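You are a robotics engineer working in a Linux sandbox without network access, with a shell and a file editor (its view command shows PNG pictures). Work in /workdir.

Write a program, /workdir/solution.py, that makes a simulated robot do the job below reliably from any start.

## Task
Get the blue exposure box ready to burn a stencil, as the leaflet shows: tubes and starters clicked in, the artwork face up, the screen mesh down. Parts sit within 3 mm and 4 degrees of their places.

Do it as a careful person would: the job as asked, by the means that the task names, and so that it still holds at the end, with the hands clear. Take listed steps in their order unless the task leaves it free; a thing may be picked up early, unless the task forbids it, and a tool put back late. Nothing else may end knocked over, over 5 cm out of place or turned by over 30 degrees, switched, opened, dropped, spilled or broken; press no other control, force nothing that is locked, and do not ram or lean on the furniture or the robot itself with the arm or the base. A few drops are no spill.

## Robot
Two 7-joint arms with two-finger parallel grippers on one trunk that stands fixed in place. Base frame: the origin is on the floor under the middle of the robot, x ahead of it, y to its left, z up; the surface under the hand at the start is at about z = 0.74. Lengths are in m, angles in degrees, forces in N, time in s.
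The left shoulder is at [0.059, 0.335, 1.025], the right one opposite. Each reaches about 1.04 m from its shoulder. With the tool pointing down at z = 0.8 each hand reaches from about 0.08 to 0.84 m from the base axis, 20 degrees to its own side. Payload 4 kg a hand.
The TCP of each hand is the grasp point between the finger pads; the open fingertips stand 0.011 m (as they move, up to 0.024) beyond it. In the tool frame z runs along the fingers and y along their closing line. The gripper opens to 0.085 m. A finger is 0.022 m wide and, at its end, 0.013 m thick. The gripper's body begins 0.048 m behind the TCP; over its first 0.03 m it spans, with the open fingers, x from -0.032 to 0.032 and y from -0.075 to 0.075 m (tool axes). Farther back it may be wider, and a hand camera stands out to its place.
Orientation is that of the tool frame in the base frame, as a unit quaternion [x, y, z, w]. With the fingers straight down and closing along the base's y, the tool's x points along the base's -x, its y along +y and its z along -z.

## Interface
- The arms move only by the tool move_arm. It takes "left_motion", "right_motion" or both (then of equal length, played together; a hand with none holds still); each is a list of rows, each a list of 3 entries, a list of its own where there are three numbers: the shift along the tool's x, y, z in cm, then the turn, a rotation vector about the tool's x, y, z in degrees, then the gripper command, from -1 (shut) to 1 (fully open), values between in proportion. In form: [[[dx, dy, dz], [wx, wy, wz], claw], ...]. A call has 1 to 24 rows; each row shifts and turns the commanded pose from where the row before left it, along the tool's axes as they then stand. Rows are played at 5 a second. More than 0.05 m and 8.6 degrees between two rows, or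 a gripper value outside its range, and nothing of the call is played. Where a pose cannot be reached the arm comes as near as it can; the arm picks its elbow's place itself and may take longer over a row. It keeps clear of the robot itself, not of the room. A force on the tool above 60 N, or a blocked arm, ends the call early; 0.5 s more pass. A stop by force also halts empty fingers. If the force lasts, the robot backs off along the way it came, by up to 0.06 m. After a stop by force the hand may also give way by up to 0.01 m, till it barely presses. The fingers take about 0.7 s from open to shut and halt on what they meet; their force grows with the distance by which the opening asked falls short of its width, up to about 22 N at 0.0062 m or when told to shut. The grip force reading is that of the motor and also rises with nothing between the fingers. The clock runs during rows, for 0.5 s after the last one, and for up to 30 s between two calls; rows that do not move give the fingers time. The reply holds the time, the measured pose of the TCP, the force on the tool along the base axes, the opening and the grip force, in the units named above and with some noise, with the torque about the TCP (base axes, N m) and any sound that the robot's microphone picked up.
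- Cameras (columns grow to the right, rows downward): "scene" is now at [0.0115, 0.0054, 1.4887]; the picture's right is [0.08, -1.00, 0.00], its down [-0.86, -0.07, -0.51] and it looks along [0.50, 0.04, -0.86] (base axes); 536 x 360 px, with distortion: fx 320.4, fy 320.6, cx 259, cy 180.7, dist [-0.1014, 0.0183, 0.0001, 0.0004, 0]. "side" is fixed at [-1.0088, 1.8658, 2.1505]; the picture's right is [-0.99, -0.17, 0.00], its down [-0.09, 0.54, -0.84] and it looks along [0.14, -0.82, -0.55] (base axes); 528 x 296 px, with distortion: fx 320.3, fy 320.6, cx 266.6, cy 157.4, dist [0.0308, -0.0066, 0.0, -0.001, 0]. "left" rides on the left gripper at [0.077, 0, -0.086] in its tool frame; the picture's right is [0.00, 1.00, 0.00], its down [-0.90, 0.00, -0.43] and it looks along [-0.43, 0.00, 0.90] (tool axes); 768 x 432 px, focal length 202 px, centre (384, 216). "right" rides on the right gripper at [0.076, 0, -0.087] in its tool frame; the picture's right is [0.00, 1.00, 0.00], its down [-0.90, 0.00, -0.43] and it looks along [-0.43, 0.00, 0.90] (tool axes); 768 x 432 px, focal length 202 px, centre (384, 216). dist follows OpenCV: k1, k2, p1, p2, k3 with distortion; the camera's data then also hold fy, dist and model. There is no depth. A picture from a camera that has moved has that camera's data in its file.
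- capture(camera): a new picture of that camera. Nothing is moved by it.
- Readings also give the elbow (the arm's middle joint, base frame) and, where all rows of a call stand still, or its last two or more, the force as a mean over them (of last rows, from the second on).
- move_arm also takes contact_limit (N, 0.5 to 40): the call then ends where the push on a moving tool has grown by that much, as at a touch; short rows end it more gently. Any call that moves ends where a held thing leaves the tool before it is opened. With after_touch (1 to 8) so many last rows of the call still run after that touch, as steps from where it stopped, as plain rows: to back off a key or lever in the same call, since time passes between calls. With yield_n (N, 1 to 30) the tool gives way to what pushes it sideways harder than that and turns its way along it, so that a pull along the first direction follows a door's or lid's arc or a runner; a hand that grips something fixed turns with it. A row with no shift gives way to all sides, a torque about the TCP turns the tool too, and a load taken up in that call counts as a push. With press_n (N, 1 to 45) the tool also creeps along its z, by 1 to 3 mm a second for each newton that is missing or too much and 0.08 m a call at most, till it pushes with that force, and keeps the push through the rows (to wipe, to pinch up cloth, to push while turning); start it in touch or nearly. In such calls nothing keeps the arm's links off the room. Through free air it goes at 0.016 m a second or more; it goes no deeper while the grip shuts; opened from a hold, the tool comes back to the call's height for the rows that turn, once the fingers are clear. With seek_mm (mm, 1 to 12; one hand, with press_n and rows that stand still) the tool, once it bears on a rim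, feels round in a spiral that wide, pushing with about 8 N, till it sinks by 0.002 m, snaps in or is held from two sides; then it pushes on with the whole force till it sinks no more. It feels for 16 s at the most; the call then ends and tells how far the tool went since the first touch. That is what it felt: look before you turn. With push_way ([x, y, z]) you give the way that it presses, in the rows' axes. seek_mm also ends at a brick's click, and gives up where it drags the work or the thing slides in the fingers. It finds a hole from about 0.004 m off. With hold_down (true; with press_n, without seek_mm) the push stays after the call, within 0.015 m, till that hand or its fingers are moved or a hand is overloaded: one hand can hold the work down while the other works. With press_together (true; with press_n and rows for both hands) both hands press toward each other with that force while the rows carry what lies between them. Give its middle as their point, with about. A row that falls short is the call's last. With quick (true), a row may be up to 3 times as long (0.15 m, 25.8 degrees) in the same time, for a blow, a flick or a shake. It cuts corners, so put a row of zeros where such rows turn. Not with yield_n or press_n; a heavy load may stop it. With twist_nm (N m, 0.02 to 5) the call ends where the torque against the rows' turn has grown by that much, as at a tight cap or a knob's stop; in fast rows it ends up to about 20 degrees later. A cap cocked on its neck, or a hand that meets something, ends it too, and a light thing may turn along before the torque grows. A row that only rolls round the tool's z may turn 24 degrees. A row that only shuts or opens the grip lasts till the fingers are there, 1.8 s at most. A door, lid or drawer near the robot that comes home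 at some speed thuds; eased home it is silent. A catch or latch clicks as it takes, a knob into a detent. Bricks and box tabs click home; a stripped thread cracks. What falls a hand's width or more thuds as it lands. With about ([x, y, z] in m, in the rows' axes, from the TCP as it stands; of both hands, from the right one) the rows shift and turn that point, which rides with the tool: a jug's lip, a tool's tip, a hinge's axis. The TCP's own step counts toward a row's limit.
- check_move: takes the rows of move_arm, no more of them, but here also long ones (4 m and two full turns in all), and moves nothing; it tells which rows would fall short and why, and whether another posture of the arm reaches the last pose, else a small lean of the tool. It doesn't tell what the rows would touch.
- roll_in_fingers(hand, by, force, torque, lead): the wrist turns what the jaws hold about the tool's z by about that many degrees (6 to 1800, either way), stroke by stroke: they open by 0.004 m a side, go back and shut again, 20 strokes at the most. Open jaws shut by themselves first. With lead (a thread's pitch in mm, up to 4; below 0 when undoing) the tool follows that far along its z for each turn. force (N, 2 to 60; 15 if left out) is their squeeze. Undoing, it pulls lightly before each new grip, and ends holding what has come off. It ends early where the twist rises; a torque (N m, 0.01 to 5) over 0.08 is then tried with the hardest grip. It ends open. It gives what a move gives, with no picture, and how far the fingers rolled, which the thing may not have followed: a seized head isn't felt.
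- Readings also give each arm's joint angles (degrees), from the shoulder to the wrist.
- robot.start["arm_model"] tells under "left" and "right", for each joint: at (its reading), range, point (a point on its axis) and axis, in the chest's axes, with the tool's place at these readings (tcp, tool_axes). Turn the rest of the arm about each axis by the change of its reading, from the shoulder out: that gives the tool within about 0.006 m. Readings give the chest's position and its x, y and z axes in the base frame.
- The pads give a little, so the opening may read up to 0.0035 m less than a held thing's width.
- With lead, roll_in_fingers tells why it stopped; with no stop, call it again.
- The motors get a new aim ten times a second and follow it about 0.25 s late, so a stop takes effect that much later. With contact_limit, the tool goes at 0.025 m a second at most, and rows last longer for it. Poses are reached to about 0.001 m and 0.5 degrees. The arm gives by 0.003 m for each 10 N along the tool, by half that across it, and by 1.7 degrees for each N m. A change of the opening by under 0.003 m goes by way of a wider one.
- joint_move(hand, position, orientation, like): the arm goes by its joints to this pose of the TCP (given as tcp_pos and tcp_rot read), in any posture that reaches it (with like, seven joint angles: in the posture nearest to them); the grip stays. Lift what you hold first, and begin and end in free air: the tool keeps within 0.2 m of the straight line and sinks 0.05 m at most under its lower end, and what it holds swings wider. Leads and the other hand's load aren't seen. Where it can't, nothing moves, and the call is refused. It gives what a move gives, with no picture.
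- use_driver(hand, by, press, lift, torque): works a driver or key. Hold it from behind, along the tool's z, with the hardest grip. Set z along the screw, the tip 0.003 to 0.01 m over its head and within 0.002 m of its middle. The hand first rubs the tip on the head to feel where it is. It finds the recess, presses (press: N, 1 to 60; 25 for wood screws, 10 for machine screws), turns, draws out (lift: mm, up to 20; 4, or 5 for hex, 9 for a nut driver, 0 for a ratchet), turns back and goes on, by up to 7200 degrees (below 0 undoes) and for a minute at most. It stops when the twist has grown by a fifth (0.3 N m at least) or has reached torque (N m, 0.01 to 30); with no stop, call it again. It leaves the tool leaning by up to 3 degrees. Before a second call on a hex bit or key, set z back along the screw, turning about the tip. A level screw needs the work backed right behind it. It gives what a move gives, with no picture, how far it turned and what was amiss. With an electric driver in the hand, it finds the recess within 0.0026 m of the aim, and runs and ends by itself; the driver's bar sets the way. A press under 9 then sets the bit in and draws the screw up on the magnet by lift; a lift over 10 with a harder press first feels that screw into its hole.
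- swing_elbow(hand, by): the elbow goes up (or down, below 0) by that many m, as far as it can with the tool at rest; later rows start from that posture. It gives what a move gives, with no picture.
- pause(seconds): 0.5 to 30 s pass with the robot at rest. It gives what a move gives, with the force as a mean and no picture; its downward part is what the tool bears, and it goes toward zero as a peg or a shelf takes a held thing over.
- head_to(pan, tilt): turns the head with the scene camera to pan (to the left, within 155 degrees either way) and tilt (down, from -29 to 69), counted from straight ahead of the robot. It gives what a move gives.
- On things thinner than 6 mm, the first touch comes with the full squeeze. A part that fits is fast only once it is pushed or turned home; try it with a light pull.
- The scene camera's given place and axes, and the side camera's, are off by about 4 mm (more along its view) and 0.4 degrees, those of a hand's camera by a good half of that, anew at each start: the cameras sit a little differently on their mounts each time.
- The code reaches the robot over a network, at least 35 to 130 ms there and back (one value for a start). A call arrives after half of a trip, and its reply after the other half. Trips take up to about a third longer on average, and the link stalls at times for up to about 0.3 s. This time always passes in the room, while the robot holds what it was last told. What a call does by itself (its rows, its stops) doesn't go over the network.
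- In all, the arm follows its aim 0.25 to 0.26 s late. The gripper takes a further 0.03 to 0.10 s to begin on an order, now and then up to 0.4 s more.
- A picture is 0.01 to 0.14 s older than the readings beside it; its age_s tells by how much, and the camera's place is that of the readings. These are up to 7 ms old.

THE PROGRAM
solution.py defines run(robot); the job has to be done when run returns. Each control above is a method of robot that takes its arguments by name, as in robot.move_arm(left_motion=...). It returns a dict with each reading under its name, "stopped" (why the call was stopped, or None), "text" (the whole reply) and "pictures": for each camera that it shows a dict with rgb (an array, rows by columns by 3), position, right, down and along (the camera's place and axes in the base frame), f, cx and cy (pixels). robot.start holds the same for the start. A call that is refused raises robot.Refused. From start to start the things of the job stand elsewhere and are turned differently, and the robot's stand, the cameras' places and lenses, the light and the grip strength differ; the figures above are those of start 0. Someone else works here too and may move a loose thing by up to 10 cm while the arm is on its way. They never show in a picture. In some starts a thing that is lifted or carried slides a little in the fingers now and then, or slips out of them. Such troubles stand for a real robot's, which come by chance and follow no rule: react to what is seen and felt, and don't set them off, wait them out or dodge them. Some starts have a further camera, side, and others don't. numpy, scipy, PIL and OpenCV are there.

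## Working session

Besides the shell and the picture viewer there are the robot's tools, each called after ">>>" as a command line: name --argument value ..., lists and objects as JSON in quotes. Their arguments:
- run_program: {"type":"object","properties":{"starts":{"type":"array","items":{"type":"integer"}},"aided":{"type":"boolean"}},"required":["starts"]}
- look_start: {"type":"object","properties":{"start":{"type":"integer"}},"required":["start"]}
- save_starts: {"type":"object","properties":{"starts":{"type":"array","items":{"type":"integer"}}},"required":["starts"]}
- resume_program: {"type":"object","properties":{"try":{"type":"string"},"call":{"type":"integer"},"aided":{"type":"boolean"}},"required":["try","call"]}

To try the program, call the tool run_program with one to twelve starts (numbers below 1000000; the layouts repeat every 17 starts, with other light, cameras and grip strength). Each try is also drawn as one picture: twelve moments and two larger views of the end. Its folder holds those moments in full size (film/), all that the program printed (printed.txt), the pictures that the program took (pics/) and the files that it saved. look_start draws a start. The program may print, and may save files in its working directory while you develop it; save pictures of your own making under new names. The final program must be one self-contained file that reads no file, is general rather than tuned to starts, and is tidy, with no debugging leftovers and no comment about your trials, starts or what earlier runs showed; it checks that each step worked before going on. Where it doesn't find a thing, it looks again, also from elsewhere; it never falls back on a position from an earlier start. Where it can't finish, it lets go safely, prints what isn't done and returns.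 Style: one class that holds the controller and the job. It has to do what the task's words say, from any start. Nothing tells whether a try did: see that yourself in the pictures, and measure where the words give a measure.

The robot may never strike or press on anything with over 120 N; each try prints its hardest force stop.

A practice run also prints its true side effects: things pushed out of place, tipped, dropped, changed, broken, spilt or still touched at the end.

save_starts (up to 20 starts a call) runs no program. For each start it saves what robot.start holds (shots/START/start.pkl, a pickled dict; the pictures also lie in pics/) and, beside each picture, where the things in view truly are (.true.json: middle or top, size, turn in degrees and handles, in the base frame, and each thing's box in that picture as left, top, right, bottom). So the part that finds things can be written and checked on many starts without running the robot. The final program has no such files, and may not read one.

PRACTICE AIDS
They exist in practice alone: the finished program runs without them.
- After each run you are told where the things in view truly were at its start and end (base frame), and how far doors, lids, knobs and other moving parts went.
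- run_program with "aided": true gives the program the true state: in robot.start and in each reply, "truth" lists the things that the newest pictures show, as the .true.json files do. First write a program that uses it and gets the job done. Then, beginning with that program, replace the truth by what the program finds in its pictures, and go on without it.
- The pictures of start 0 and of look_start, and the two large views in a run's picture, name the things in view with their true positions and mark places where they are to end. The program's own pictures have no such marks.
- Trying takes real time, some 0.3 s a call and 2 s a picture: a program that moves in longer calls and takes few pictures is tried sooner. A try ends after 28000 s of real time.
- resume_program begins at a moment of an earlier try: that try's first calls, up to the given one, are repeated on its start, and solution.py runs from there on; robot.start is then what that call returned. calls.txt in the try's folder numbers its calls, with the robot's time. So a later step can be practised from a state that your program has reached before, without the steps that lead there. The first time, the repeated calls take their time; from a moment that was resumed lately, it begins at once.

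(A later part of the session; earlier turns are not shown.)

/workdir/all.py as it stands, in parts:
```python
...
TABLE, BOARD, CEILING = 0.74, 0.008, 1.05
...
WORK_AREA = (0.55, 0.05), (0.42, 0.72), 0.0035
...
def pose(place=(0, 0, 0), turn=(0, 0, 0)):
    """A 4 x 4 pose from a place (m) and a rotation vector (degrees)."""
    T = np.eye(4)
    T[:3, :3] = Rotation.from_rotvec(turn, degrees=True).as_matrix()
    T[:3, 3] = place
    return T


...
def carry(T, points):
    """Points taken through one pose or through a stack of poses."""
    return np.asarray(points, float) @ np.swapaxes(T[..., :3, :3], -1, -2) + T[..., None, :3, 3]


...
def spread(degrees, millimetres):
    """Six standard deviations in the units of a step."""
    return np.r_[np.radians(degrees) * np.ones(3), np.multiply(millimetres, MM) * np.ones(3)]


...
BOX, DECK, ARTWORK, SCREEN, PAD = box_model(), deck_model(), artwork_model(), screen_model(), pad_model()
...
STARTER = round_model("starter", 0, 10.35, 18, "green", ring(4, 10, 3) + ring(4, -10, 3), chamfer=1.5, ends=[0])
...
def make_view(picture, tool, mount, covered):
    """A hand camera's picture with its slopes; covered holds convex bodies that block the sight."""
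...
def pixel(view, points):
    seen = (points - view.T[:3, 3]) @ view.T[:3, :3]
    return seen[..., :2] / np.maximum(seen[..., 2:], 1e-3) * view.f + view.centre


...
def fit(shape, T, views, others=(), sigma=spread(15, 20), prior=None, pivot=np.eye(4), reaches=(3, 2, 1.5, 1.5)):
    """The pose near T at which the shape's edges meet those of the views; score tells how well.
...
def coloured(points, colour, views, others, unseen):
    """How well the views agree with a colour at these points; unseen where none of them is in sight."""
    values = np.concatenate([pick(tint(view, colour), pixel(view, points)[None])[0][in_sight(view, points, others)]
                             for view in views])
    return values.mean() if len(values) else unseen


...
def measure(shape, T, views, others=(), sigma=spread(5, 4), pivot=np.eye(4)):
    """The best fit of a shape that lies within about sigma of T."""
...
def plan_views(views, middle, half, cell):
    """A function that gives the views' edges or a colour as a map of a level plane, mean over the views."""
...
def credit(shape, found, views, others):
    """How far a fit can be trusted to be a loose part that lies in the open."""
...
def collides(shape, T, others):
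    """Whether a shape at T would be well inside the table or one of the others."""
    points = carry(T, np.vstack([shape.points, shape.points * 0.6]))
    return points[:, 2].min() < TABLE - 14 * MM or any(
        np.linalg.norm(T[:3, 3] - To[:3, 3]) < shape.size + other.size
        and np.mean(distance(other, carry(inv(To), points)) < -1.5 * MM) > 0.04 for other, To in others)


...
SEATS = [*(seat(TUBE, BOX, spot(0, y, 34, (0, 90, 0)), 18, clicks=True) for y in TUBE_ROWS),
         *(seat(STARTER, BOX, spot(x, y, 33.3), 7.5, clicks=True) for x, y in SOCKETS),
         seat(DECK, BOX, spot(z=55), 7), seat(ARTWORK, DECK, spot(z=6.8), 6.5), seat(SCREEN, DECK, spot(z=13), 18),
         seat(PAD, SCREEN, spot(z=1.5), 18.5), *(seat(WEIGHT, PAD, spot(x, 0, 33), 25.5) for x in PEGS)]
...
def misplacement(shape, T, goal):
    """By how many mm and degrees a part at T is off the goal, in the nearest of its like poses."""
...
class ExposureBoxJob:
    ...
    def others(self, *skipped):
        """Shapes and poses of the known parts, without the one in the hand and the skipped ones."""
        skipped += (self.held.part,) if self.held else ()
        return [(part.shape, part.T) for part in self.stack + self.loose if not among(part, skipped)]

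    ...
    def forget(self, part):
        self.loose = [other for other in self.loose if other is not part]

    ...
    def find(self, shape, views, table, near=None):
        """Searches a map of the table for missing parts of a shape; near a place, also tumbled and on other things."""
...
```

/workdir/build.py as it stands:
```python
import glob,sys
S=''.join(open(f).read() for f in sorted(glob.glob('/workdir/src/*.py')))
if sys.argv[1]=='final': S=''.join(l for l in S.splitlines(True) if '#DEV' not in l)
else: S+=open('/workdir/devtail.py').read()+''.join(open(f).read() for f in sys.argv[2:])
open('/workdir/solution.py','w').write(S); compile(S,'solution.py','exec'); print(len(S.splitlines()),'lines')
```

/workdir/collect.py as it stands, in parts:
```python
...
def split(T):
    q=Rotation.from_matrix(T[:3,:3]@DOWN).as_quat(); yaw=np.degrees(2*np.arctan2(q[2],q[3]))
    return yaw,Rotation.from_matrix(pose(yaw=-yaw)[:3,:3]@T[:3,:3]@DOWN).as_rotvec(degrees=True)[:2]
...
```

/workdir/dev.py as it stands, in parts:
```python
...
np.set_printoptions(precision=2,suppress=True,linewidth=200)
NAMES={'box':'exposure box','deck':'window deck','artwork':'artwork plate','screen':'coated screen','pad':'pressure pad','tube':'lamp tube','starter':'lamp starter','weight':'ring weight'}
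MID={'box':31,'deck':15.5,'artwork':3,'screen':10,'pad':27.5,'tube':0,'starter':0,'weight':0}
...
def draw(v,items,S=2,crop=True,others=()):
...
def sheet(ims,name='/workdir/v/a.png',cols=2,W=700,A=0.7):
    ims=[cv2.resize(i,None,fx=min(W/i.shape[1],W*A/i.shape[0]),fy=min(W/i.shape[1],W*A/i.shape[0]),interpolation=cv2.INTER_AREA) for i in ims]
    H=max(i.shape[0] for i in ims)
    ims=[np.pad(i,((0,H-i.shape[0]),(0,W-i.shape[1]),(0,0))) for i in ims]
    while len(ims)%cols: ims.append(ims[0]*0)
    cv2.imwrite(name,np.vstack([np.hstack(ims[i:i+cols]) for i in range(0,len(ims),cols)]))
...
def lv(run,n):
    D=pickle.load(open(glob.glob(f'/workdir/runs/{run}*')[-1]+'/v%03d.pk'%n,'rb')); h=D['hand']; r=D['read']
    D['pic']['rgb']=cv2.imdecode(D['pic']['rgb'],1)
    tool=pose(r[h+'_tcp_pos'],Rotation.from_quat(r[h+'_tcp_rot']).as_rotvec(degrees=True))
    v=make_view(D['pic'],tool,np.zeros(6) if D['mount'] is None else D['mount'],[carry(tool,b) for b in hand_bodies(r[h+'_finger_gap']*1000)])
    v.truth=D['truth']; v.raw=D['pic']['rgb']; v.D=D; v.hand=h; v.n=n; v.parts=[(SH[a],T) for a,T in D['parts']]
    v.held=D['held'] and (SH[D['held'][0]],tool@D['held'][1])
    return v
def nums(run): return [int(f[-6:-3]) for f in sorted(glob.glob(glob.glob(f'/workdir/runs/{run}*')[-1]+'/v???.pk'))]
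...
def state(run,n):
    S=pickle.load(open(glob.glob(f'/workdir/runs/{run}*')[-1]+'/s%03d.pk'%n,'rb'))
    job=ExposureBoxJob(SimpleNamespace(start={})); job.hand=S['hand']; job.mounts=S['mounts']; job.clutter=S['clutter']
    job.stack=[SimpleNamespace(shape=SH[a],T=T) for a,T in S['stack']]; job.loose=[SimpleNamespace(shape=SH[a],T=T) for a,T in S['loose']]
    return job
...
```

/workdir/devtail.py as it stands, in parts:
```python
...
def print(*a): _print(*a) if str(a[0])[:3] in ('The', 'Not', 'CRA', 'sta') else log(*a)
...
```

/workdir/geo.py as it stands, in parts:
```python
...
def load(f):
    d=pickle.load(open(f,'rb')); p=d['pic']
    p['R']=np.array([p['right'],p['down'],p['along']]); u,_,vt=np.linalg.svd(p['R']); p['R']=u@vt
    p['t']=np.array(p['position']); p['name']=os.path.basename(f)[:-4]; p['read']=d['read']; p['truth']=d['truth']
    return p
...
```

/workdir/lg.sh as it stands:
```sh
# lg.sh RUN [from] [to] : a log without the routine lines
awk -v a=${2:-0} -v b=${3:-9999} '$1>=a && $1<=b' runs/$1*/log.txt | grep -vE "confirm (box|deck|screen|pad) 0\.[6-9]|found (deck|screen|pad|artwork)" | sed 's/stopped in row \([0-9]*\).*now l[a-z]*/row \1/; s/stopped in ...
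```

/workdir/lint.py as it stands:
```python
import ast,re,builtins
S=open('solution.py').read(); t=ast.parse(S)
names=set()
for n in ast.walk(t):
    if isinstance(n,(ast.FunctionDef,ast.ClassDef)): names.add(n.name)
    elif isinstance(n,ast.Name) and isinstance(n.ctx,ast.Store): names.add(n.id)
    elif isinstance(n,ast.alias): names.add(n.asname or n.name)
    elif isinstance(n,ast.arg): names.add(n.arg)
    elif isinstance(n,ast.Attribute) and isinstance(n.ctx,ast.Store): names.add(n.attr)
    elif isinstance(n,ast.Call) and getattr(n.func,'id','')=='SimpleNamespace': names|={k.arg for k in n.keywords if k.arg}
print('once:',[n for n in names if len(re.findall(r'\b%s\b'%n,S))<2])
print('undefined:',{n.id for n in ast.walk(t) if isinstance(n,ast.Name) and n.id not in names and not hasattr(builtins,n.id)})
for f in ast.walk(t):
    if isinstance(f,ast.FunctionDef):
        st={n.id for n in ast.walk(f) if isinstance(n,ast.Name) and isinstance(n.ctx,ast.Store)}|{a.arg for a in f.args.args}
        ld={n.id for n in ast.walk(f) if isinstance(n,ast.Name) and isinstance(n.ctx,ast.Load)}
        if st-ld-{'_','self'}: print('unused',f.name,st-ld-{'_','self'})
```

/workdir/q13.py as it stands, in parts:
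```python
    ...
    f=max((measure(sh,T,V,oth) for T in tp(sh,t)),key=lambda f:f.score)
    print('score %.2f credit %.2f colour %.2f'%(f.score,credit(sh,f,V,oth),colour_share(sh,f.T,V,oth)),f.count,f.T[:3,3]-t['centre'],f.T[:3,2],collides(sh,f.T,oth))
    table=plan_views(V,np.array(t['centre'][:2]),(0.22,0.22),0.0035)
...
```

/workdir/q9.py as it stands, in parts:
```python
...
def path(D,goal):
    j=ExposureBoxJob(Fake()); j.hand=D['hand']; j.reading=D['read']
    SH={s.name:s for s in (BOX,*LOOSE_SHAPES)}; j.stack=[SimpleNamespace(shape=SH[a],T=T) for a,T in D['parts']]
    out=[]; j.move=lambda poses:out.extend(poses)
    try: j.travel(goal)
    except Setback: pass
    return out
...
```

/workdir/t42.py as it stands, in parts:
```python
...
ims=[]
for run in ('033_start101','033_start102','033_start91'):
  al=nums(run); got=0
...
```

View /workdir/v/a.png

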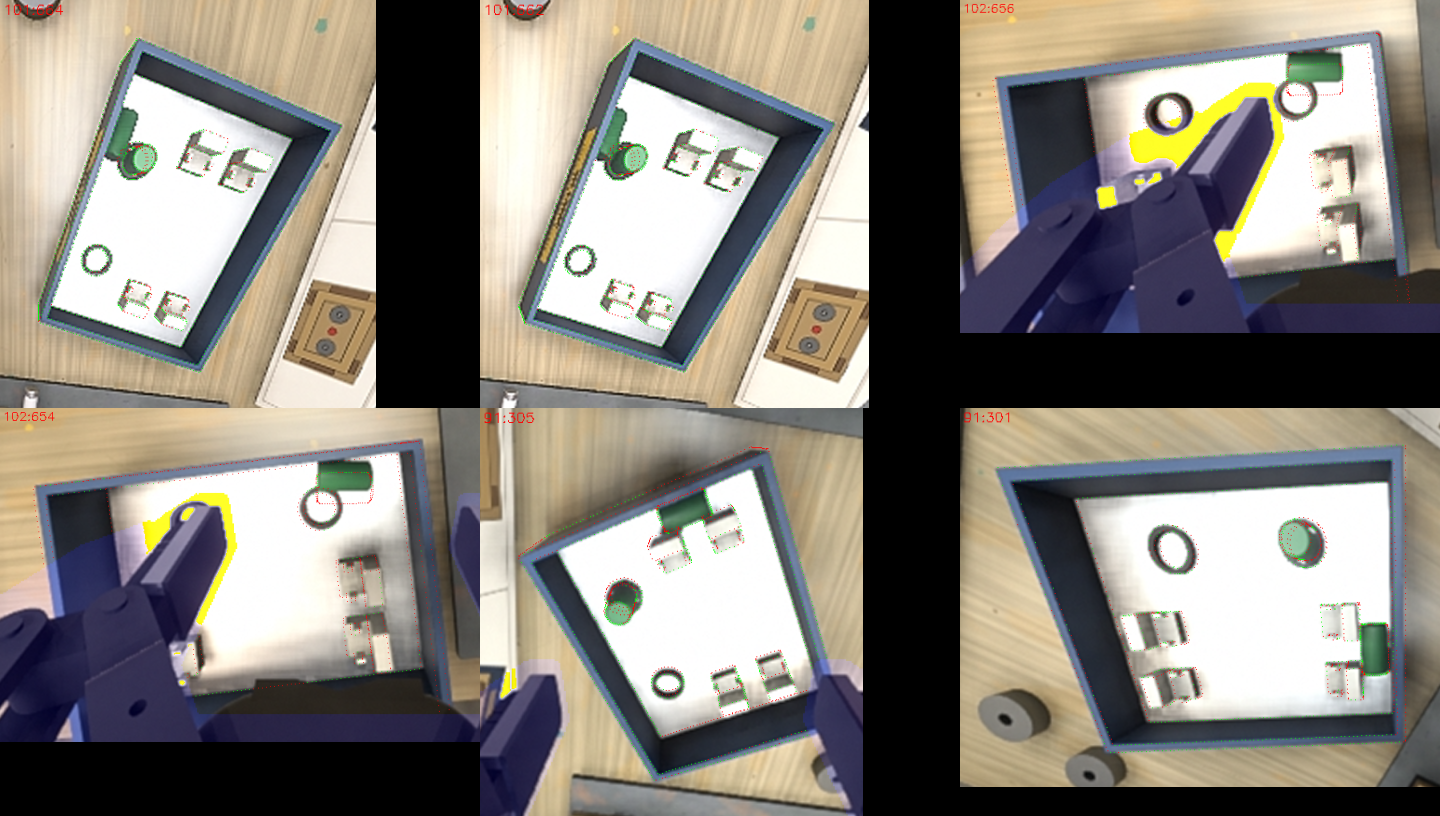

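```bash
cd /workdir; for d in runs/0[12]*; do f=$d/log.txt; [ -f $f ] || continue; l=$(grep -c "LOST" $f); dr=$(grep -c "DROPPED" $f); m=$(grep -c "MOVED" $f); echo -n "${d#runs/}:L$l/D$dr/M$m  "; done; echo; for d in runs/016*; do echo == $d; grep -B4 -A3 "LOST" $d/log.txt | cut -c1-150; done
```

```text
010_start26:L0/D0/M0  010_start27:L0/D0/M0  010_start28:L0/D0/M0  010_start29:L0/D0/M0  010_start30:L0/D0/M0  010_start31:L0/D0/M0  010_start32:L0/D0/M0  010_start33:L0/D0/M0  012_start34:L0/D0/M0  012_start37:L0/D0/M0  013_start34:L0/D0/M0  013_start35:L0/D0/M0  013_start36:L0/D0/M0  013_start37:L0/D0/M0  013_start38:L0/D0/M0  013_start39:L0/D0/M0  014_start41:L0/D0/M0  014_start49:L0/D0/M0  014_start50:L0/D0/M0  015_start51:L0/D0/M2  015_start52:L0/D0/M1  015_start53:L0/D0/M1  015_start54:L0/D0/M3  015_start55:L0/D0/M2  015_start56:L0/D0/M8  016_start57:L0/D0/M2  016_start58:L2/D0/M1  016_start59:L0/D0/M1  016_start60:L1/D0/M2  016_start61:L1/D0/M1  016_start62:L0/D0/M3  017_start59:L0/D0/M1  018_start61:L0/D0/M0  019_start61:L0/D0/M0  020_start61:L0/D0/M3  021_start59:L0/D0/M0  022_start61:L0/D0/M1  023_start63:L0/D0/M3  023_start64:L0/D0/M1  023_start65:L0/D0/M1  023_start66:L0/D0/M0  023_start67:L0/D0/M2  023_start68:L0/D0/M0  024_start69:L3/D3/M1  024_start70:L1/D1/M0  024_start71:L5/D5/M4  024_start72:L1/D1/M1  024_start73:L3/D3/M0  024_start74:L3/D4/M2  025_start70:L0/D0/M0  026_start70:L0/D0/M0  027_start75:L0/D0/M0  027_start76:L3/D3/M2  027_start77:L3/D3/M2  027_start78:L4/D3/M2  027_start79:L1/D1/M0  027_start80:L1/D1/M1  028_start75:L0/D0/M5  028_start81:L0/D0/M3  028_start82:L0/D0/M3  028_start83:L0/D0/M0  028_start84:L0/D0/M6  028_start85:L0/D0/M1  029_start86:L2/D2/M0  029_start87:L2/D2/M1  029_start88:L2/D2/M2  029_start89:L2/D2/M1  029_start90:L2/D2/M4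  029_start91:L1/D1/M0  
== runs/016_start57
== runs/016_start58
364  confirm weight 0.88 539 [0.0 0.0 1.5|-0.1 -0.1 0.3] e(-0.3 -0.4 0.6)
368  at grip False [-0.1 0.1 -0.2|1.0 -0.4 -0.3]
369  gap 38.8
371     > {} heard: thud / stopped in row 13 (left hand): the held thing left the tool; the commanded pose is now the measured one F [-0.9, -0.8, 0.1]
371 LOST at [0.48 0.35 0.91] gap 0.0
371 SETBACK the weight slipped out of the fingers
378 found weight 0.92 [0.45 0.49 0.76] up 1.00 e(0.7 0.7 0.6)
378 plan weight left 5.3 [0.   0.   0.02] gc 2.0 tilt 1 roll 8
--
384  confirm weight 0.89 541 [-0.0 0.0 0.4|0.0 -0.0 0.0] e(0.3 0.2 0.4)
388  at grip False [-0.2 -0.1 0.1|0.4 -0.1 1.2]
390  gap 41.5
392     > {} stopped in row 15 (left hand): the held thing left the tool; the commanded pose is now the measured one F [-0.3, -3.7, 0.0]
392 LOST at [0.51 0.26 0.92] gap 0.0
392 SETBACK the weight slipped out of the fingers
399 found weight 0.77 [0.47 0.38 0.77] up 0.91 e(0.6 0.2 2.3)
399 plan weight right 7.0 [0.01 0.   0.02] gc 0.6 tilt 12 roll 85
== runs/016_start59
== runs/016_start60
187  confirm deck 0.79 2190 [0.1 -0.2 0.1|0.1 0.3 0.5] e(-0.2 0.9 0.2)
191  at grip False [-0.0 0.2 -0.0|0.2 0.6 0.5]
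192  gap 38.9
194     > {} stopped in row 17 (left hand): the held thing left the tool; the commanded pose is now the measured one F [0.3, -0.6, -0.2]
194 LOST at [0.5  0.16 0.85] gap 0.0
194 SETBACK the deck slipped out of the fingers
201 found deck 0.82 [0.61 0.19 0.79] up 0.96 e(0.6 0.8 0.0)
201 plan deck left 7.4 [0.   0.07 0.02] gc 0.0 tilt 17 roll -64
== runs/016_start61
276   held 0.68 [0.0 -0.1 0.2|-0.0 -0.1 -0.1] | 0.69 0.69  107 true-prior(1.6 0.0 1.0) tilt 29
276  in seat 18.6 mm 0.2 deg h 18.6
279   held 0.69 [0.0 0.0 0.3|-0.2 -0.1 -0.0] | 0.70 0.71  99 true-prior(0.7 -0.4 1.2) tilt 29
280     > {} stopped in row 7 (left hand): the held thing left the tool; the commanded pose is now the measured one F [-2.4, -3.0, -1.2]
280 LOST at [ 0.47 -0.01  0.9 ] gap 0.1
280 SETBACK the tube slipped out of the fingers
313 stack box 0.78 e(-0.7 0.5 -0.1)
313 found deck 0.75 [0.57 0.39 0.76] up 1.00 e(-0.8 1.2 -0.2)
== runs/016_start62
```

```bash
cd /workdir; W=150 sh lg.sh 033_start101 118 140; cat > t43.py <<'E'
from dev import *
run='033_start101'
ns=[n for n in nums(run) if 124<n<140][:3]; print(ns)
V=[lv(run,n) for n in ns]
job=state(run,104)
st=[p for p in job.loose if p.shape is STARTER]
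lost=[T for s,T in V[0].parts if s is STARTER]; print([T[:3,3] for T in lost])
p=min(st,key=lambda p:np.linalg.norm(p.T[:2,3]-[0.53,-0.01])); job.forget(p)
for v in V: print([ (t['centre'],t['tilt']) for t in v.truth if t['name']=='lamp starter'])
place=min(lost,key=lambda T:np.linalg.norm(T[:2,3]-[0.62,0.05]))[:3,3]
def admit(shape,fits,views):
    for f in sorted(fits,key=lambda f:np.linalg.norm(f.T[:3,3]-[0.64,0.101,0.768]))[:6]:
        print(f.T[:3,3].round(3),'up %.2f'%f.T[2,2],'%.2f'%f.score,f.count,'credit %.2f'%credit(shape,f,views,job.others()),collides(shape,f.T,job.others()))
job.admit=admit
job.find(STARTER,V,plan_views(V,place[:2],(0.22,0.22),WORK_AREA[2]),place)
T=pose([0.64,0.101,0.768],[0,0,-107])@pose(turn=(0,90,0))
f=measure(STARTER,T,V,job.others()); admit(STARTER,[f],V)
sheet([draw(v,[(STARTER,f.T)],S=4,others=job.others()) for v in V],cols=3,W=400)
E
python t43.py
```

```text
121   held 0.86 [-0.1 0.1 0.0|0.6 0.8 0.0] | 0.89 0.88  46 tp(1.4 -0.1 0.0) tilt 1
122 DROPPED starter
124 LOST at [0.64 0.04 0.86] gap 0.0
124 SETBACK the starter slipped out of the fingers
124 Setback: the starter slipped out of the fingers.
[128, 132, 136]
[array([ 0.5 , -0.32,  0.77]), array([0.64, 0.04, 0.84])]
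[([0.498, -0.322, 0.766], 0), ([0.64, 0.1, 0.768], 100)]
[([0.498, -0.322, 0.766], 0), ([0.64, 0.1, 0.768], 100)]
[([0.498, -0.322, 0.766], 0), ([0.64, 0.1, 0.768], 100)]
[0.64 0.11 0.77] up -0.01 0.20 374 credit 0.20 False
[0.63 0.11 0.77] up -0.08 0.21 364 credit 0.21 False
[0.63 0.1  0.76] up 0.15 0.30 369 credit 0.30 False
[0.64 0.11 0.76] up 0.16 0.33 370 credit 0.00 True
[0.65 0.09 0.76] up 0.53 0.36 349 credit 0.00 True
[0.66 0.08 0.75] up 0.95 0.21 267 credit 0.00 True
[0.64 0.1  0.77] up 0.24 0.64 275 credit 0.00 True
```

View /workdir/v/a.png

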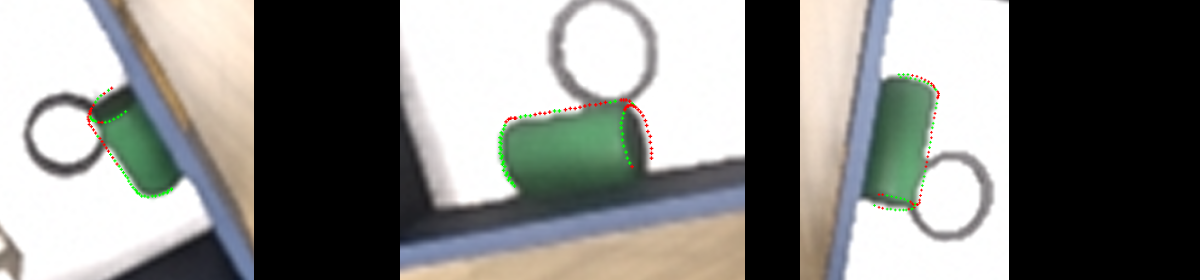

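```bash
cd /workdir; rm -rf src_033; cp -r src src_033; python build.py final; python lint.py; (python mock.py normal 0 1 2 3 4 5 6 7 8 & python mock.py normal 9 10 11 12 13 14 15 16; wait) | cut -c1-150
```

```text
1696 lines
once: []
undefined: {'error'}
9 OK 66s 232c | elb 0.42 J6min 29 J4max 124 |J5| 26 |J3| 32 short 0  
0 OK 74s 243c | elb 0.43 J6min 28 J4max 122 |J5| 41 |J3| 42 short 0  
10 OK 59s 232c | elb 0.41 J6min 18 J4max 133 |J5| 22 |J3| 35 short 0  
1 OK 65s 232c | elb 0.45 J6min 26 J4max 131 |J5| 29 |J3| 41 short 0  
11 OK 66s 240c | elb 0.42 J6min 15 J4max 141 |J5| 27 |J3| 40 short 0  
2 OK 63s 241c | elb 0.52 J6min 23 J4max 128 |J5| 25 |J3| 46 short 0  ('l', array([0.42, 0.67, 0.84]), 2, np.float64(0.66), array([-48.,  37.,  -6.,  9
12 OK 58s 232c | elb 0.43 J6min 11 J4max 143 |J5| 28 |J3| 35 short 0 JM 
3 OK 68s 237c | elb 0.46 J6min 19 J4max 133 |J5| 22 |J3| 35 short 0  
13 OK 61s 239c | elb 0.51 J6min 25 J4max 122 |J5| 20 |J3| 35 short 0  ('l', array([0.55, 0.59, 0.87]), 3, np.float64(0.58), array([-40.,  42., -20.,  
4 OK 61s 243c | elb 0.41 J6min 17 J4max 133 |J5| 29 |J3| 39 short 0  
14 OK 63s 243c | elb 0.44 J6min 6 J4max 141 |J5| 32 |J3| 31 short 0  
5 OK 70s 247c | elb 0.44 J6min 15 J4max 142 |J5| 31 |J3| 38 short 0  
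15 OK 65s 247c | elb 0.49 J6min 18 J4max 131 |J5| 23 |J3| 40 short 0  
6 OK 66s 233c | elb 0.41 J6min 19 J4max 134 |J5| 25 |J3| 35 short 0  
16 OK 59s 245c | elb 0.47 J6min 23 J4max 124 |J5| 33 |J3| 38 short 0  
7 OK 57s 236c | elb 0.45 J6min 26 J4max 125 |J5| 28 |J3| 35 short 0  
8 OK 53s 231c | elb 0.48 J6min 16 J4max 132 |J5| 23 |J3| 39 short 0  
```

```bash
cd /workdir; cp solution.py final_034.py
```

```text
(no output)
```

>>> run_program --starts '[116,117,118,119,120,121]' --aided false

```text
start 116: the program ran to its end; ended at 827 s after 499 calls; force stops 0; side effects: none; picture: runs/034_start116/film.png
truly, at the start (base frame, m): exposure box middle [0.642, 0.022, 0.771], turned 171.0 degrees; window deck middle [0.626, 0.245, 0.773], turned 10.0 degrees; artwork plate middle [0.464, 0.288, 0.761], turned -81.0 degrees; coated screen middle [0.605, -0.444, 0.76], turned -79.0 degrees; pressure pad middle [0.576, -0.169, 0.775], turned -74.0 degrees; ring weight middle [0.502, 0.417, 0.758], turned 82.0 degrees; ring weight middle [0.382, 0.329, 0.757], turned -51.0 degrees; lamp tube middle [0.398, -0.034, 0.748], turned -114.0 degrees; lamp tube middle [0.528, -0.283, 0.756], turned -2.0 degrees; lamp starter middle [0.4, -0.422, 0.766], turned 156.0 degrees; lamp starter middle [0.471, -0.115, 0.758], turned 130.0 degrees; deck board middle [0.563, 0.303, 0.749], turned -81.0 degrees; lamp board middle [0.561, -0.306, 0.75], turned -88.0 degrees
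truly, at the end (base frame, m): exposure box middle [0.641, 0.022, 0.771], turned 171.0 degrees; window deck middle [0.641, 0.022, 0.81], turned -9.0 degrees; artwork plate middle [0.641, 0.022, 0.805], turned -9.0 degrees; coated screen middle [0.641, 0.022, 0.818], turned -9.0 degrees; pressure pad middle [0.641, 0.023, 0.837], turned -9.0 degrees; ring weight middle [0.684, 0.015, 0.843], turned 131.0 degrees; ring weight middle [0.599, 0.028, 0.843], turned -16.0 degrees; lamp tube middle [0.635, -0.024, 0.774], turned -9.0 degrees; lamp tube middle [0.641, 0.018, 0.774], turned -8.0 degrees; lamp board middle [0.561, -0.306, 0.75], turned -88.0 degrees; green t-shirt middle [0.598, 0.638, 0.766]; deck board middle [0.563, 0.303, 0.749], turned -81.0 degrees
Tube clicked in: 0.3 mm, 0.5 degrees off.
Tube clicked in: 0.4 mm, 1.1 degrees off.
Starter clicked in: 0.8 mm, 0.0 degrees off.
Starter clicked in: 0.4 mm, 0.0 degrees off.
Deck in place: 0.3 mm, 0.1 degrees off.
Artwork in place: 0.7 mm, 0.1 degrees off.
Screen in place: 0.4 mm, 0.0 degrees off.
Pad in place: 1.5 mm, 0.1 degrees off.
Weight in place: 1.3 mm, 0.0 degrees off.
Weight in place: 0.7 mm, 0.0 degrees off.
The box is ready.

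start 117: the program ran to its end; ended at 905 s after 513 calls; force stops 0; side effects: none; picture: runs/034_start117/film.png
truly, at the start (base frame, m): exposure box middle [0.548, 0.15, 0.771], turned 12.0 degrees; window deck middle [0.757, 0.458, 0.773], turned 71.0 degrees; artwork plate middle [0.525, 0.403, 0.761], turned -90.0 degrees; coated screen middle [0.741, -0.253, 0.768], turned 179.0 degrees; pressure pad middle [0.625, -0.414, 0.772], turned 50.0 degrees; ring weight middle [0.48, 0.602, 0.75], turned 162.0 degrees; ring weight middle [0.589, 0.312, 0.758], turned -175.0 degrees; lamp tube middle [0.475, -0.183, 0.76], turned -95.0 degrees; lamp tube middle [0.596, -0.049, 0.748], turned -176.0 degrees; lamp starter middle [0.592, 0.014, 0.758], turned 56.0 degrees; lamp starter middle [0.416, -0.293, 0.758], turned -49.0 degrees; lamp board middle [0.624, -0.236, 0.75], turned -95.0 degrees; deck board middle [0.625, 0.403, 0.749], turned -90.0 degrees
truly, at the end (base frame, m): exposure box middle [0.548, 0.15, 0.771], turned 12.0 degrees; window deck middle [0.548, 0.15, 0.81], turned 12.0 degrees; artwork plate middle [0.548, 0.15, 0.805], turned -168.0 degrees; coated screen middle [0.548, 0.151, 0.818], turned -169.0 degrees; pressure pad middle [0.548, 0.15, 0.837], turned -170.0 degrees; ring weight middle [0.59, 0.158, 0.843], turned 69.0 degrees; ring weight middle [0.506, 0.142, 0.843], turned 130.0 degrees; deck board middle [0.625, 0.403, 0.749], turned -90.0 degrees; lamp board middle [0.624, -0.236, 0.75], turned -95.0 degrees; green t-shirt middle [0.648, 0.738, 0.766]
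Tube clicked in: 1.1 mm, 1.7 degrees off.
Tube clicked in: 0.2 mm, 1.2 degrees off.
Starter clicked in: 0.6 mm, 0.0 degrees off.
Starter clicked in: 1.2 mm, 0.0 degrees off.
Deck in place: 0.7 mm, 0.0 degrees off.
Artwork in place: 0.5 mm, 0.1 degrees off.
Screen in place: 1.0 mm, 0.0 degrees off.
Pad in place: 1.7 mm, 0.5 degrees off.
Weight in place: 1.5 mm, 0.0 degrees off.
Weight in place: 1.1 mm, 0.0 degrees off.
The box is ready.

start 118: the program ran to its end; ended at 861 s after 517 calls; force stops 0; side effects: none; picture: runs/034_start118/film.png
truly, at the start (base frame, m): exposure box middle [0.688, 0.026, 0.771], turned -107.0 degrees; window deck middle [0.679, 0.407, 0.773], turned 69.0 degrees; artwork plate middle [0.494, 0.373, 0.761], turned -92.0 degrees; coated screen middle [0.774, -0.36, 0.768], turned -37.0 degrees; pressure pad middle [0.54, -0.418, 0.774], turned 18.0 degrees; ring weight middle [0.431, 0.444, 0.758], turned -165.0 degrees; ring weight middle [0.569, 0.205, 0.75], turned -94.0 degrees; lamp tube middle [0.478, -0.226, 0.76], turned -97.0 degrees; lamp tube middle [0.559, -0.218, 0.756], turned -96.0 degrees; lamp starter middle [0.498, -0.322, 0.766], turned -100.0 degrees; lamp starter middle [0.469, -0.072, 0.758], turned 113.0 degrees; lamp board middle [0.625, -0.283, 0.75], turned -97.0 degrees; deck board middle [0.593, 0.369, 0.749], turned -92.0 degrees
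truly, at the end (base frame, m): exposure box middle [0.688, 0.025, 0.771], turned -107.0 degrees; window deck middle [0.688, 0.025, 0.81], turned -107.0 degrees; artwork plate middle [0.688, 0.024, 0.805], turned 73.0 degrees; coated screen middle [0.687, 0.026, 0.818], turned 73.0 degrees; pressure pad middle [0.688, 0.026, 0.837], turned 72.0 degrees; ring weight middle [0.701, 0.067, 0.843], turned 140.0 degrees; ring weight middle [0.675, -0.014, 0.843], turned -63.0 degrees; lamp tube middle [0.692, 0.024, 0.774], turned -107.0 degrees; lamp tube middle [0.732, 0.012, 0.774], turned -107.0 degrees; deck board middle [0.593, 0.369, 0.749], turned -92.0 degrees; lamp board middle [0.625, -0.283, 0.75], turned -97.0 degrees; green t-shirt middle [0.648, 0.688, 0.766]
Tube clicked in: 1.8 mm, 0.9 degrees off.
Tube clicked in: 0.3 mm, 0.9 degrees off.
Starter clicked in: 2.7 mm, 0.0 degrees off.
Starter clicked in: 1.9 mm, 0.0 degrees off.
Deck in place: 1.0 mm, 0.1 degrees off.
Artwork in place: 1.8 mm, 0.1 degrees off.
Setback: the screen slipped out of the fingers.
Screen in place: 0.8 mm, 0.2 degrees off.
Pad in place: 1.5 mm, 0.1 degrees off.
Weight in place: 0.8 mm, 0.0 degrees off.
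Weight in place: 1.5 mm, 0.0 degrees off.
The box is ready.

start 119: the program ran to its end; ended at 907 s after 533 calls; force stops 0; side effects: none; picture: runs/034_start119/film.png
truly, at the start (base frame, m): exposure box middle [0.469, 0.058, 0.771], turned 92.0 degrees; window deck middle [0.65, 0.48, 0.773], turned -120.0 degrees; artwork plate middle [0.462, 0.41, 0.761], turned -90.0 degrees; coated screen middle [0.656, -0.209, 0.768], turned -91.0 degrees; pressure pad middle [0.698, 0.046, 0.767], turned 90.0 degrees; ring weight middle [0.411, 0.533, 0.758], turned 10.0 degrees; ring weight middle [0.693, 0.186, 0.75], turned 7.0 degrees; lamp tube middle [0.406, -0.166, 0.76], turned -91.0 degrees; lamp tube middle [0.56, -0.345, 0.755], turned 97.0 degrees; lamp starter middle [0.467, -0.432, 0.758], turned 155.0 degrees; lamp starter middle [0.473, -0.368, 0.758], turned 23.0 degrees; lamp board middle [0.559, -0.208, 0.75], turned -91.0 degrees; deck board middle [0.562, 0.41, 0.749], turned -90.0 degrees
truly, at the end (base frame, m): exposure box middle [0.469, 0.058, 0.771], turned 92.0 degrees; window deck middle [0.468, 0.058, 0.81], turned 92.0 degrees; artwork plate middle [0.468, 0.058, 0.805], turned 92.0 degrees; coated screen middle [0.468, 0.058, 0.818], turned -88.0 degrees; pressure pad middle [0.468, 0.058, 0.837], turned 91.0 degrees; ring weight middle [0.469, 0.016, 0.843], turned -32.0 degrees; ring weight middle [0.467, 0.101, 0.843], turned -28.0 degrees; lamp tube middle [0.423, 0.057, 0.774], turned -88.0 degrees; deck board middle [0.562, 0.41, 0.749], turned -90.0 degrees; lamp board middle [0.559, -0.208, 0.75], turned -91.0 degrees; green t-shirt middle [0.598, 0.738, 0.766]
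Tube clicked in: 1.9 mm, 2.5 degrees off.
Tube clicked in: 0.9 mm, 0.5 degrees off.
Starter clicked in: 0.4 mm, 0.0 degrees off.
Starter clicked in: 0.8 mm, 1.8 degrees off.
Deck in place: 0.5 mm, 0.1 degrees off.
Artwork in place: 0.7 mm, 0.1 degrees off.
Screen in place: 0.6 mm, 0.0 degrees off.
Pad in place: 1.4 mm, 0.9 degrees off.
Weight in place: 0.7 mm, 0.0 degrees off.
Setback: the weight isn't where it was.
Weight in place: 0.8 mm, 0.0 degrees off.
The box is ready.

start 120: the program ran to its end; ended at 854 s after 505 calls; force stops 0; side effects: none; picture: runs/034_start120/film.png
truly, at the start (base frame, m): exposure box middle [0.506, 0.072, 0.771], turned 165.0 degrees; window deck middle [0.633, 0.376, 0.773], turned 100.0 degrees; artwork plate middle [0.464, 0.387, 0.761], turned -85.0 degrees; coated screen middle [0.65, -0.21, 0.768], turned -87.0 degrees; pressure pad middle [0.516, -0.178, 0.775], turned -87.0 degrees; ring weight middle [0.547, 0.582, 0.75], turned 26.0 degrees; ring weight middle [0.42, 0.249, 0.757], turned -169.0 degrees; lamp tube middle [0.391, -0.315, 0.756], turned 92.0 degrees; lamp tube middle [0.517, -0.385, 0.753], turned 60.0 degrees; lamp starter middle [0.473, -0.277, 0.766], turned 139.0 degrees; lamp starter middle [0.626, -0.338, 0.766], turned -152.0 degrees; lamp board middle [0.553, -0.216, 0.75], turned -87.0 degrees
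truly, at the end (base frame, m): exposure box middle [0.506, 0.072, 0.771], turned 165.0 degrees; window deck middle [0.507, 0.072, 0.81], turned -15.0 degrees; artwork plate middle [0.507, 0.072, 0.805], turned -15.0 degrees; coated screen middle [0.507, 0.071, 0.818], turned 165.0 degrees; pressure pad middle [0.506, 0.072, 0.837], turned 165.0 degrees; ring weight middle [0.465, 0.083, 0.843], turned -91.0 degrees; ring weight middle [0.548, 0.06, 0.843], turned 90.0 degrees; lamp tube middle [0.505, 0.068, 0.774], turned 165.0 degrees; lamp tube middle [0.494, 0.028, 0.774], turned -15.0 degrees; deck board middle [0.564, 0.395, 0.749], turned -85.0 degrees; lamp board middle [0.553, -0.216, 0.75], turned -87.0 degrees; green t-shirt middle [0.598, 0.737, 0.766]
Tube clicked in: 0.6 mm, 1.3 degrees off.
Tube clicked in: 0.1 mm, 0.6 degrees off.
Starter clicked in: 0.4 mm, 0.0 degrees off.
Starter clicked in: 0.3 mm, 0.0 degrees off.
Deck in place: 0.5 mm, 0.1 degrees off.
Artwork in place: 1.0 mm, 0.2 degrees off.
Screen in place: 1.0 mm, 0.1 degrees off.
Pad in place: 1.3 mm, 0.0 degrees off.
Weight in place: 1.1 mm, 0.0 degrees off.
Weight in place: 1.4 mm, 0.0 degrees off.
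The box is ready.

start 121: the program ran to its end; ended at 850 s after 535 calls; force stops 0; side effects: none; picture: runs/034_start121/film.png
truly, at the start (base frame, m): exposure box middle [0.576, 0.113, 0.771], turned -56.0 degrees; window deck middle [0.718, 0.434, 0.77], turned -6.0 degrees; artwork plate middle [0.462, 0.41, 0.761], turned -90.0 degrees; coated screen middle [0.727, -0.28, 0.767], turned -33.0 degrees; pressure pad middle [0.524, -0.195, 0.775], turned -81.0 degrees; ring weight middle [0.444, 0.595, 0.75], turned -25.0 degrees; ring weight middle [0.393, 0.198, 0.75], turned -171.0 degrees; lamp tube middle [0.562, -0.036, 0.748], turned 10.0 degrees; lamp tube middle [0.48, -0.339, 0.756], turned -79.0 degrees; lamp starter middle [0.412, -0.23, 0.766], turned 101.0 degrees; lamp starter middle [0.412, 0.061, 0.758], turned 80.0 degrees; lamp board middle [0.565, -0.229, 0.75], turned -81.0 degrees; deck board middle [0.562, 0.41, 0.749], turned -90.0 degrees
truly, at the end (base frame, m): exposure box middle [0.576, 0.113, 0.771], turned -56.0 degrees; window deck middle [0.576, 0.113, 0.81], turned -56.0 degrees; artwork plate middle [0.576, 0.113, 0.805], turned 123.0 degrees; coated screen middle [0.576, 0.114, 0.818], turned -56.0 degrees; pressure pad middle [0.575, 0.114, 0.837], turned -56.0 degrees; ring weight middle [0.6, 0.079, 0.843], turned -68.0 degrees; ring weight middle [0.552, 0.149, 0.843], turned 109.0 degrees; lamp tube middle [0.614, 0.138, 0.774], turned -56.0 degrees; deck board middle [0.562, 0.41, 0.749], turned -90.0 degrees; lamp board middle [0.565, -0.229, 0.75], turned -81.0 degrees; green t-shirt middle [0.598, 0.737, 0.766]
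Tube clicked in: 1.6 mm, 0.6 degrees off.
Tube clicked in: 0.3 mm, 0.7 degrees off.
Starter clicked in: 1.4 mm, 0.0 degrees off.
Starter clicked in: 0.5 mm, 0.0 degrees off.
Deck in place: 0.6 mm, 0.2 degrees off.
Artwork in place: 1.3 mm, 0.4 degrees off.
Screen in place: 0.7 mm, 0.0 degrees off.
Pad in place: 1.1 mm, 0.5 degrees off.
Weight in place: 1.2 mm, 0.0 degrees off.
Weight in place: 1.0 mm, 0.0 degrees off.
The box is ready.
```

```bash
cd /workdir; ls runs/034_start118 runs/034_start118/pics | head -20; head -c 900 runs/034_start118/calls.txt; cat runs/034_start118/pics/$(ls runs/034_start118/pics | grep json | sed -n 50p); ls runs/034_start118/pics | wc -l; df -h /workdir | tail -1
```

```text
runs/034_start118:
calls.txt
film
film.png
pics
printed.txt
solution.py

runs/034_start118/pics:
000_left.json
000_left.png
000_right.json
000_right.png
000_scene.json
000_scene.png
000_side.json
000_side.png
020_left.json
020_left.png
023_left.json
1 2.0 s swing_elbow
2 2.9 s swing_elbow
3 3.7 s joint_move
4 4.6 s swing_elbow
5 6.2 s move_arm
6 8.7 s move_arm
7 10.3 s move_arm
8 11.2 s swing_elbow
9 12.0 s swing_elbow
10 13.1 s joint_move
11 14.0 s swing_elbow
12 15.6 s move_arm
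13 18.1 s move_arm
14 19.7 s move_arm
15 20.6 s move_arm
16 22.8 s move_arm
17 22.9 s capture
18 24.3 s move_arm
19 24.4 s capture
20 27.0 s move_arm
21 27.8 s move_arm
22 27.8 s capture
23 29.1 s move_arm
24 29.1 s capture
25 31.8 s move_arm
26 32.7 s move_arm
27 32.8 s capture
28 34.2 s move_arm
29 34.4 s capture
30 37.0 s move_arm
31 39.4 s move_arm
32 41.4 s move_arm
33 41.5 s capture
34 42.7 s move_arm
35 42.8 s capture
36 45.5 s move_arm
37 46.3 s move_arm
38 46.4 s capture
39 47.9 s move_arm
40 47.9 s capture
41 50.6 s move_arm
42 51.7 s move_arm
43 51.8 s capture
44 53.2 s move_arm
45 53.3 s capture
46 64.4 s move_arm
47 66.8 s move_arm
48 70.2 s mo{"position": [0.7302, 0.08, 0.951], "right": [-0.0432, -0.9991, 0.0091], "down": [-0.903, 0.0429, 0.4275], "along": [-0.4275, 0.0102, -0.904], "f": 201.7, "cx": 384.0, "cy": 216.0, "age_s": 0.093}246
/dev/vda        252G  8.5G   73G  11% /
```

View /workdir/runs/034_start118/film.png

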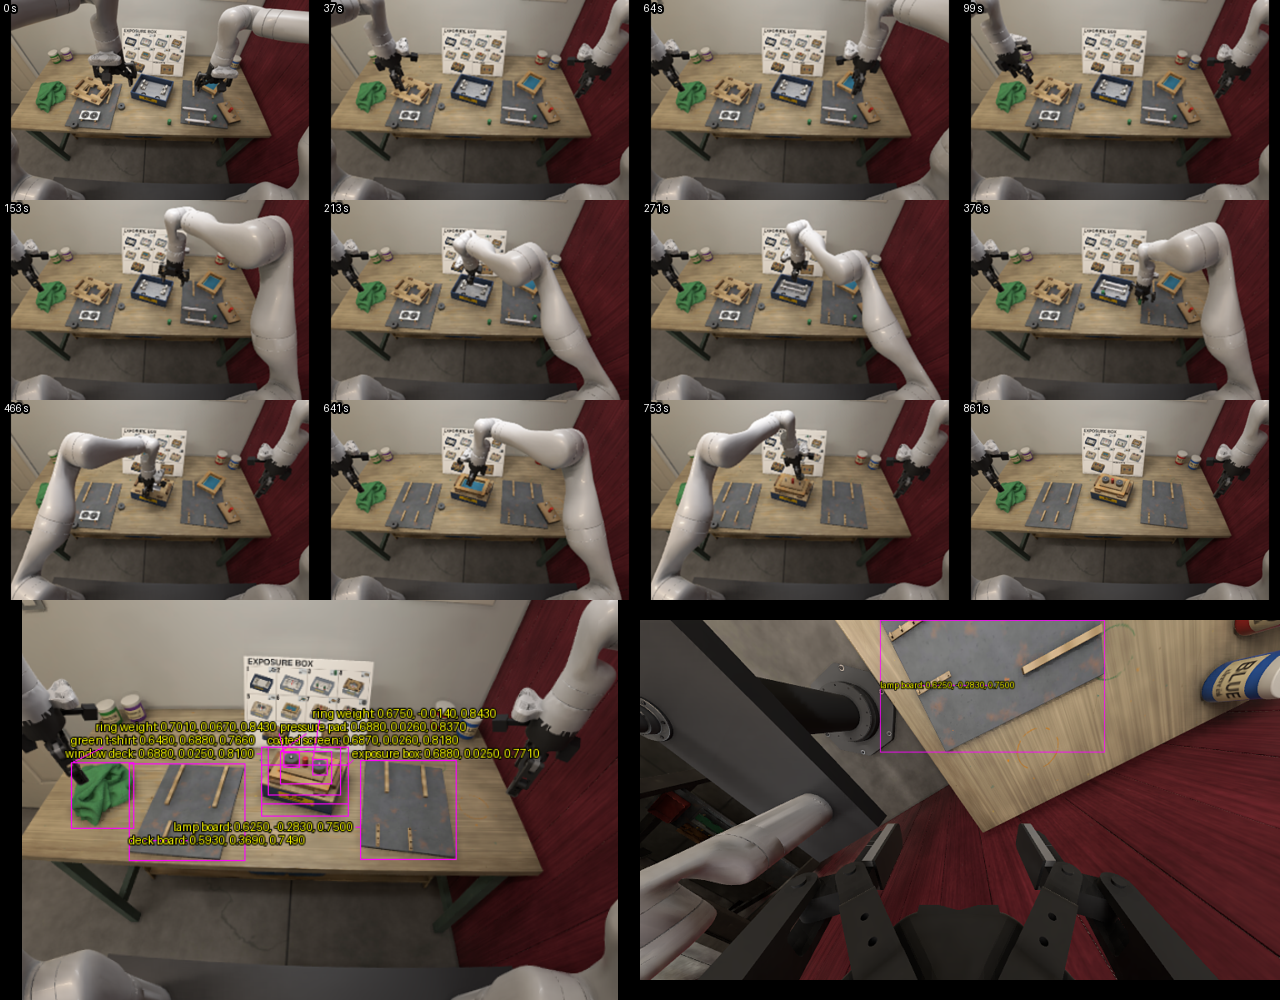

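```bash
cd /workdir; cat > chk.py <<'E'
# chk.py RUN start:x,y,yaw ... : nominal seats of tubes/starters and artwork drawn on the program's pictures (unaided runs)
from dev import *
import json
ims=[]
for a in sys.argv[2:]:
    s,p=a.split(':'); x,y,yaw=map(float,p.split(',')); B=pose([x,y,TABLE],[0,0,yaw]); d=f'runs/{sys.argv[1]}_start{s}/pics/'
    V=[]
    for f in sorted(glob.glob(d+'*_left.json')+glob.glob(d+'*_right.json'))[16:]:
        J=json.load(open(f))
        if np.linalg.norm(np.array(J['position'])-B[:3,3])>0.33: continue
        J['rgb']=cv2.imread(f[:-4]+'png')[:,:,::-1]; v=make_view(J,np.eye(4),np.zeros(6),[]); v.raw=J['rgb']; v.n=os.path.basename(f)[:3]
        u=pixel(v,B[:3,3][None])[0]
        if abs(u[0]-384)<250 and 20<u[1]<330: V.append(v)
    items=[(st.shape,B@st.T) for st in SEATS[:4]]; rated=[]
    for v in V:
        g=min(coloured(carry(T,sh.tints[0][1]),'green',[v],(),0) for sh,T in items[2:])
        if g>0.15:
            Bv=measure(BOX,B,[v],items,spread(1,4)); its=[(st.shape,Bv.T@st.T) for st in SEATS[:4]]
            sc=[fit(sh,T,[v],[(BOX,Bv.T)],spread(0.01,0.01)).score for sh,T in its]
            rated.append((min(sc)+0.1*sum(sc),v,Bv.T,its))
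    _,v,Bv,its=max(rated,key=first)
    im=draw(v,[(BOX,Bv)],S=3); pad=np.zeros_like(v.free); v.free=v.free*1
    U=pixel(v,carry(Bv,BOX.points)); im=draw(v,its,S=3,crop=False,others=[(BOX,Bv)]); lo=np.maximum((U.min(0)-4)*3,0).astype(int); hi=((U.max(0)+4)*3).astype(int); im=im[lo[1]:hi[1],lo[0]:hi[0]].copy()
    cv2.putText(im,s+':'+v.n,(3,25),0,0.9,(0,0,255),2); ims.append(im)
    print(s,v.n,*['%s %.1fmm %.1f'%(sh.name,*misplacement(sh,fit(sh,T,[v],[(BOX,Bv)],spread(3,(1.5,1.5,1.5))).T,T)) for sh,T in its],sep=' | ')
sheet(ims,cols=3,W=500,A=0.8)
E
python chk.py 034 116:0.641,0.022,171 117:0.548,0.150,12 118:0.688,0.025,-107 119:0.469,0.058,92 120:0.506,0.072,165 121:0.576,0.113,-56
```

```text
116 | 299 | tube 0.5mm 0.9 | tube 0.6mm 0.8 | starter 0.4mm 1.3 | starter 1.3mm 0.3
117 | 324 | tube 0.3mm 1.1 | tube 0.7mm 0.5 | starter 0.5mm 0.4 | starter 1.9mm 0.9
118 | 268 | tube 1.7mm 0.3 | tube 1.7mm 0.3 | starter 0.8mm 1.0 | starter 0.2mm 1.9
119 | 270 | tube 1.8mm 0.7 | tube 0.6mm 0.6 | starter 0.5mm 1.5 | starter 0.8mm 1.9
120 | 274 | tube 0.5mm 0.8 | tube 0.5mm 0.4 | starter 0.3mm 1.3 | starter 1.8mm 1.5
121 | 285 | tube 1.3mm 0.2 | tube 1.2mm 0.4 | starter 0.6mm 1.8 | starter 1.6mm 0.8
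```

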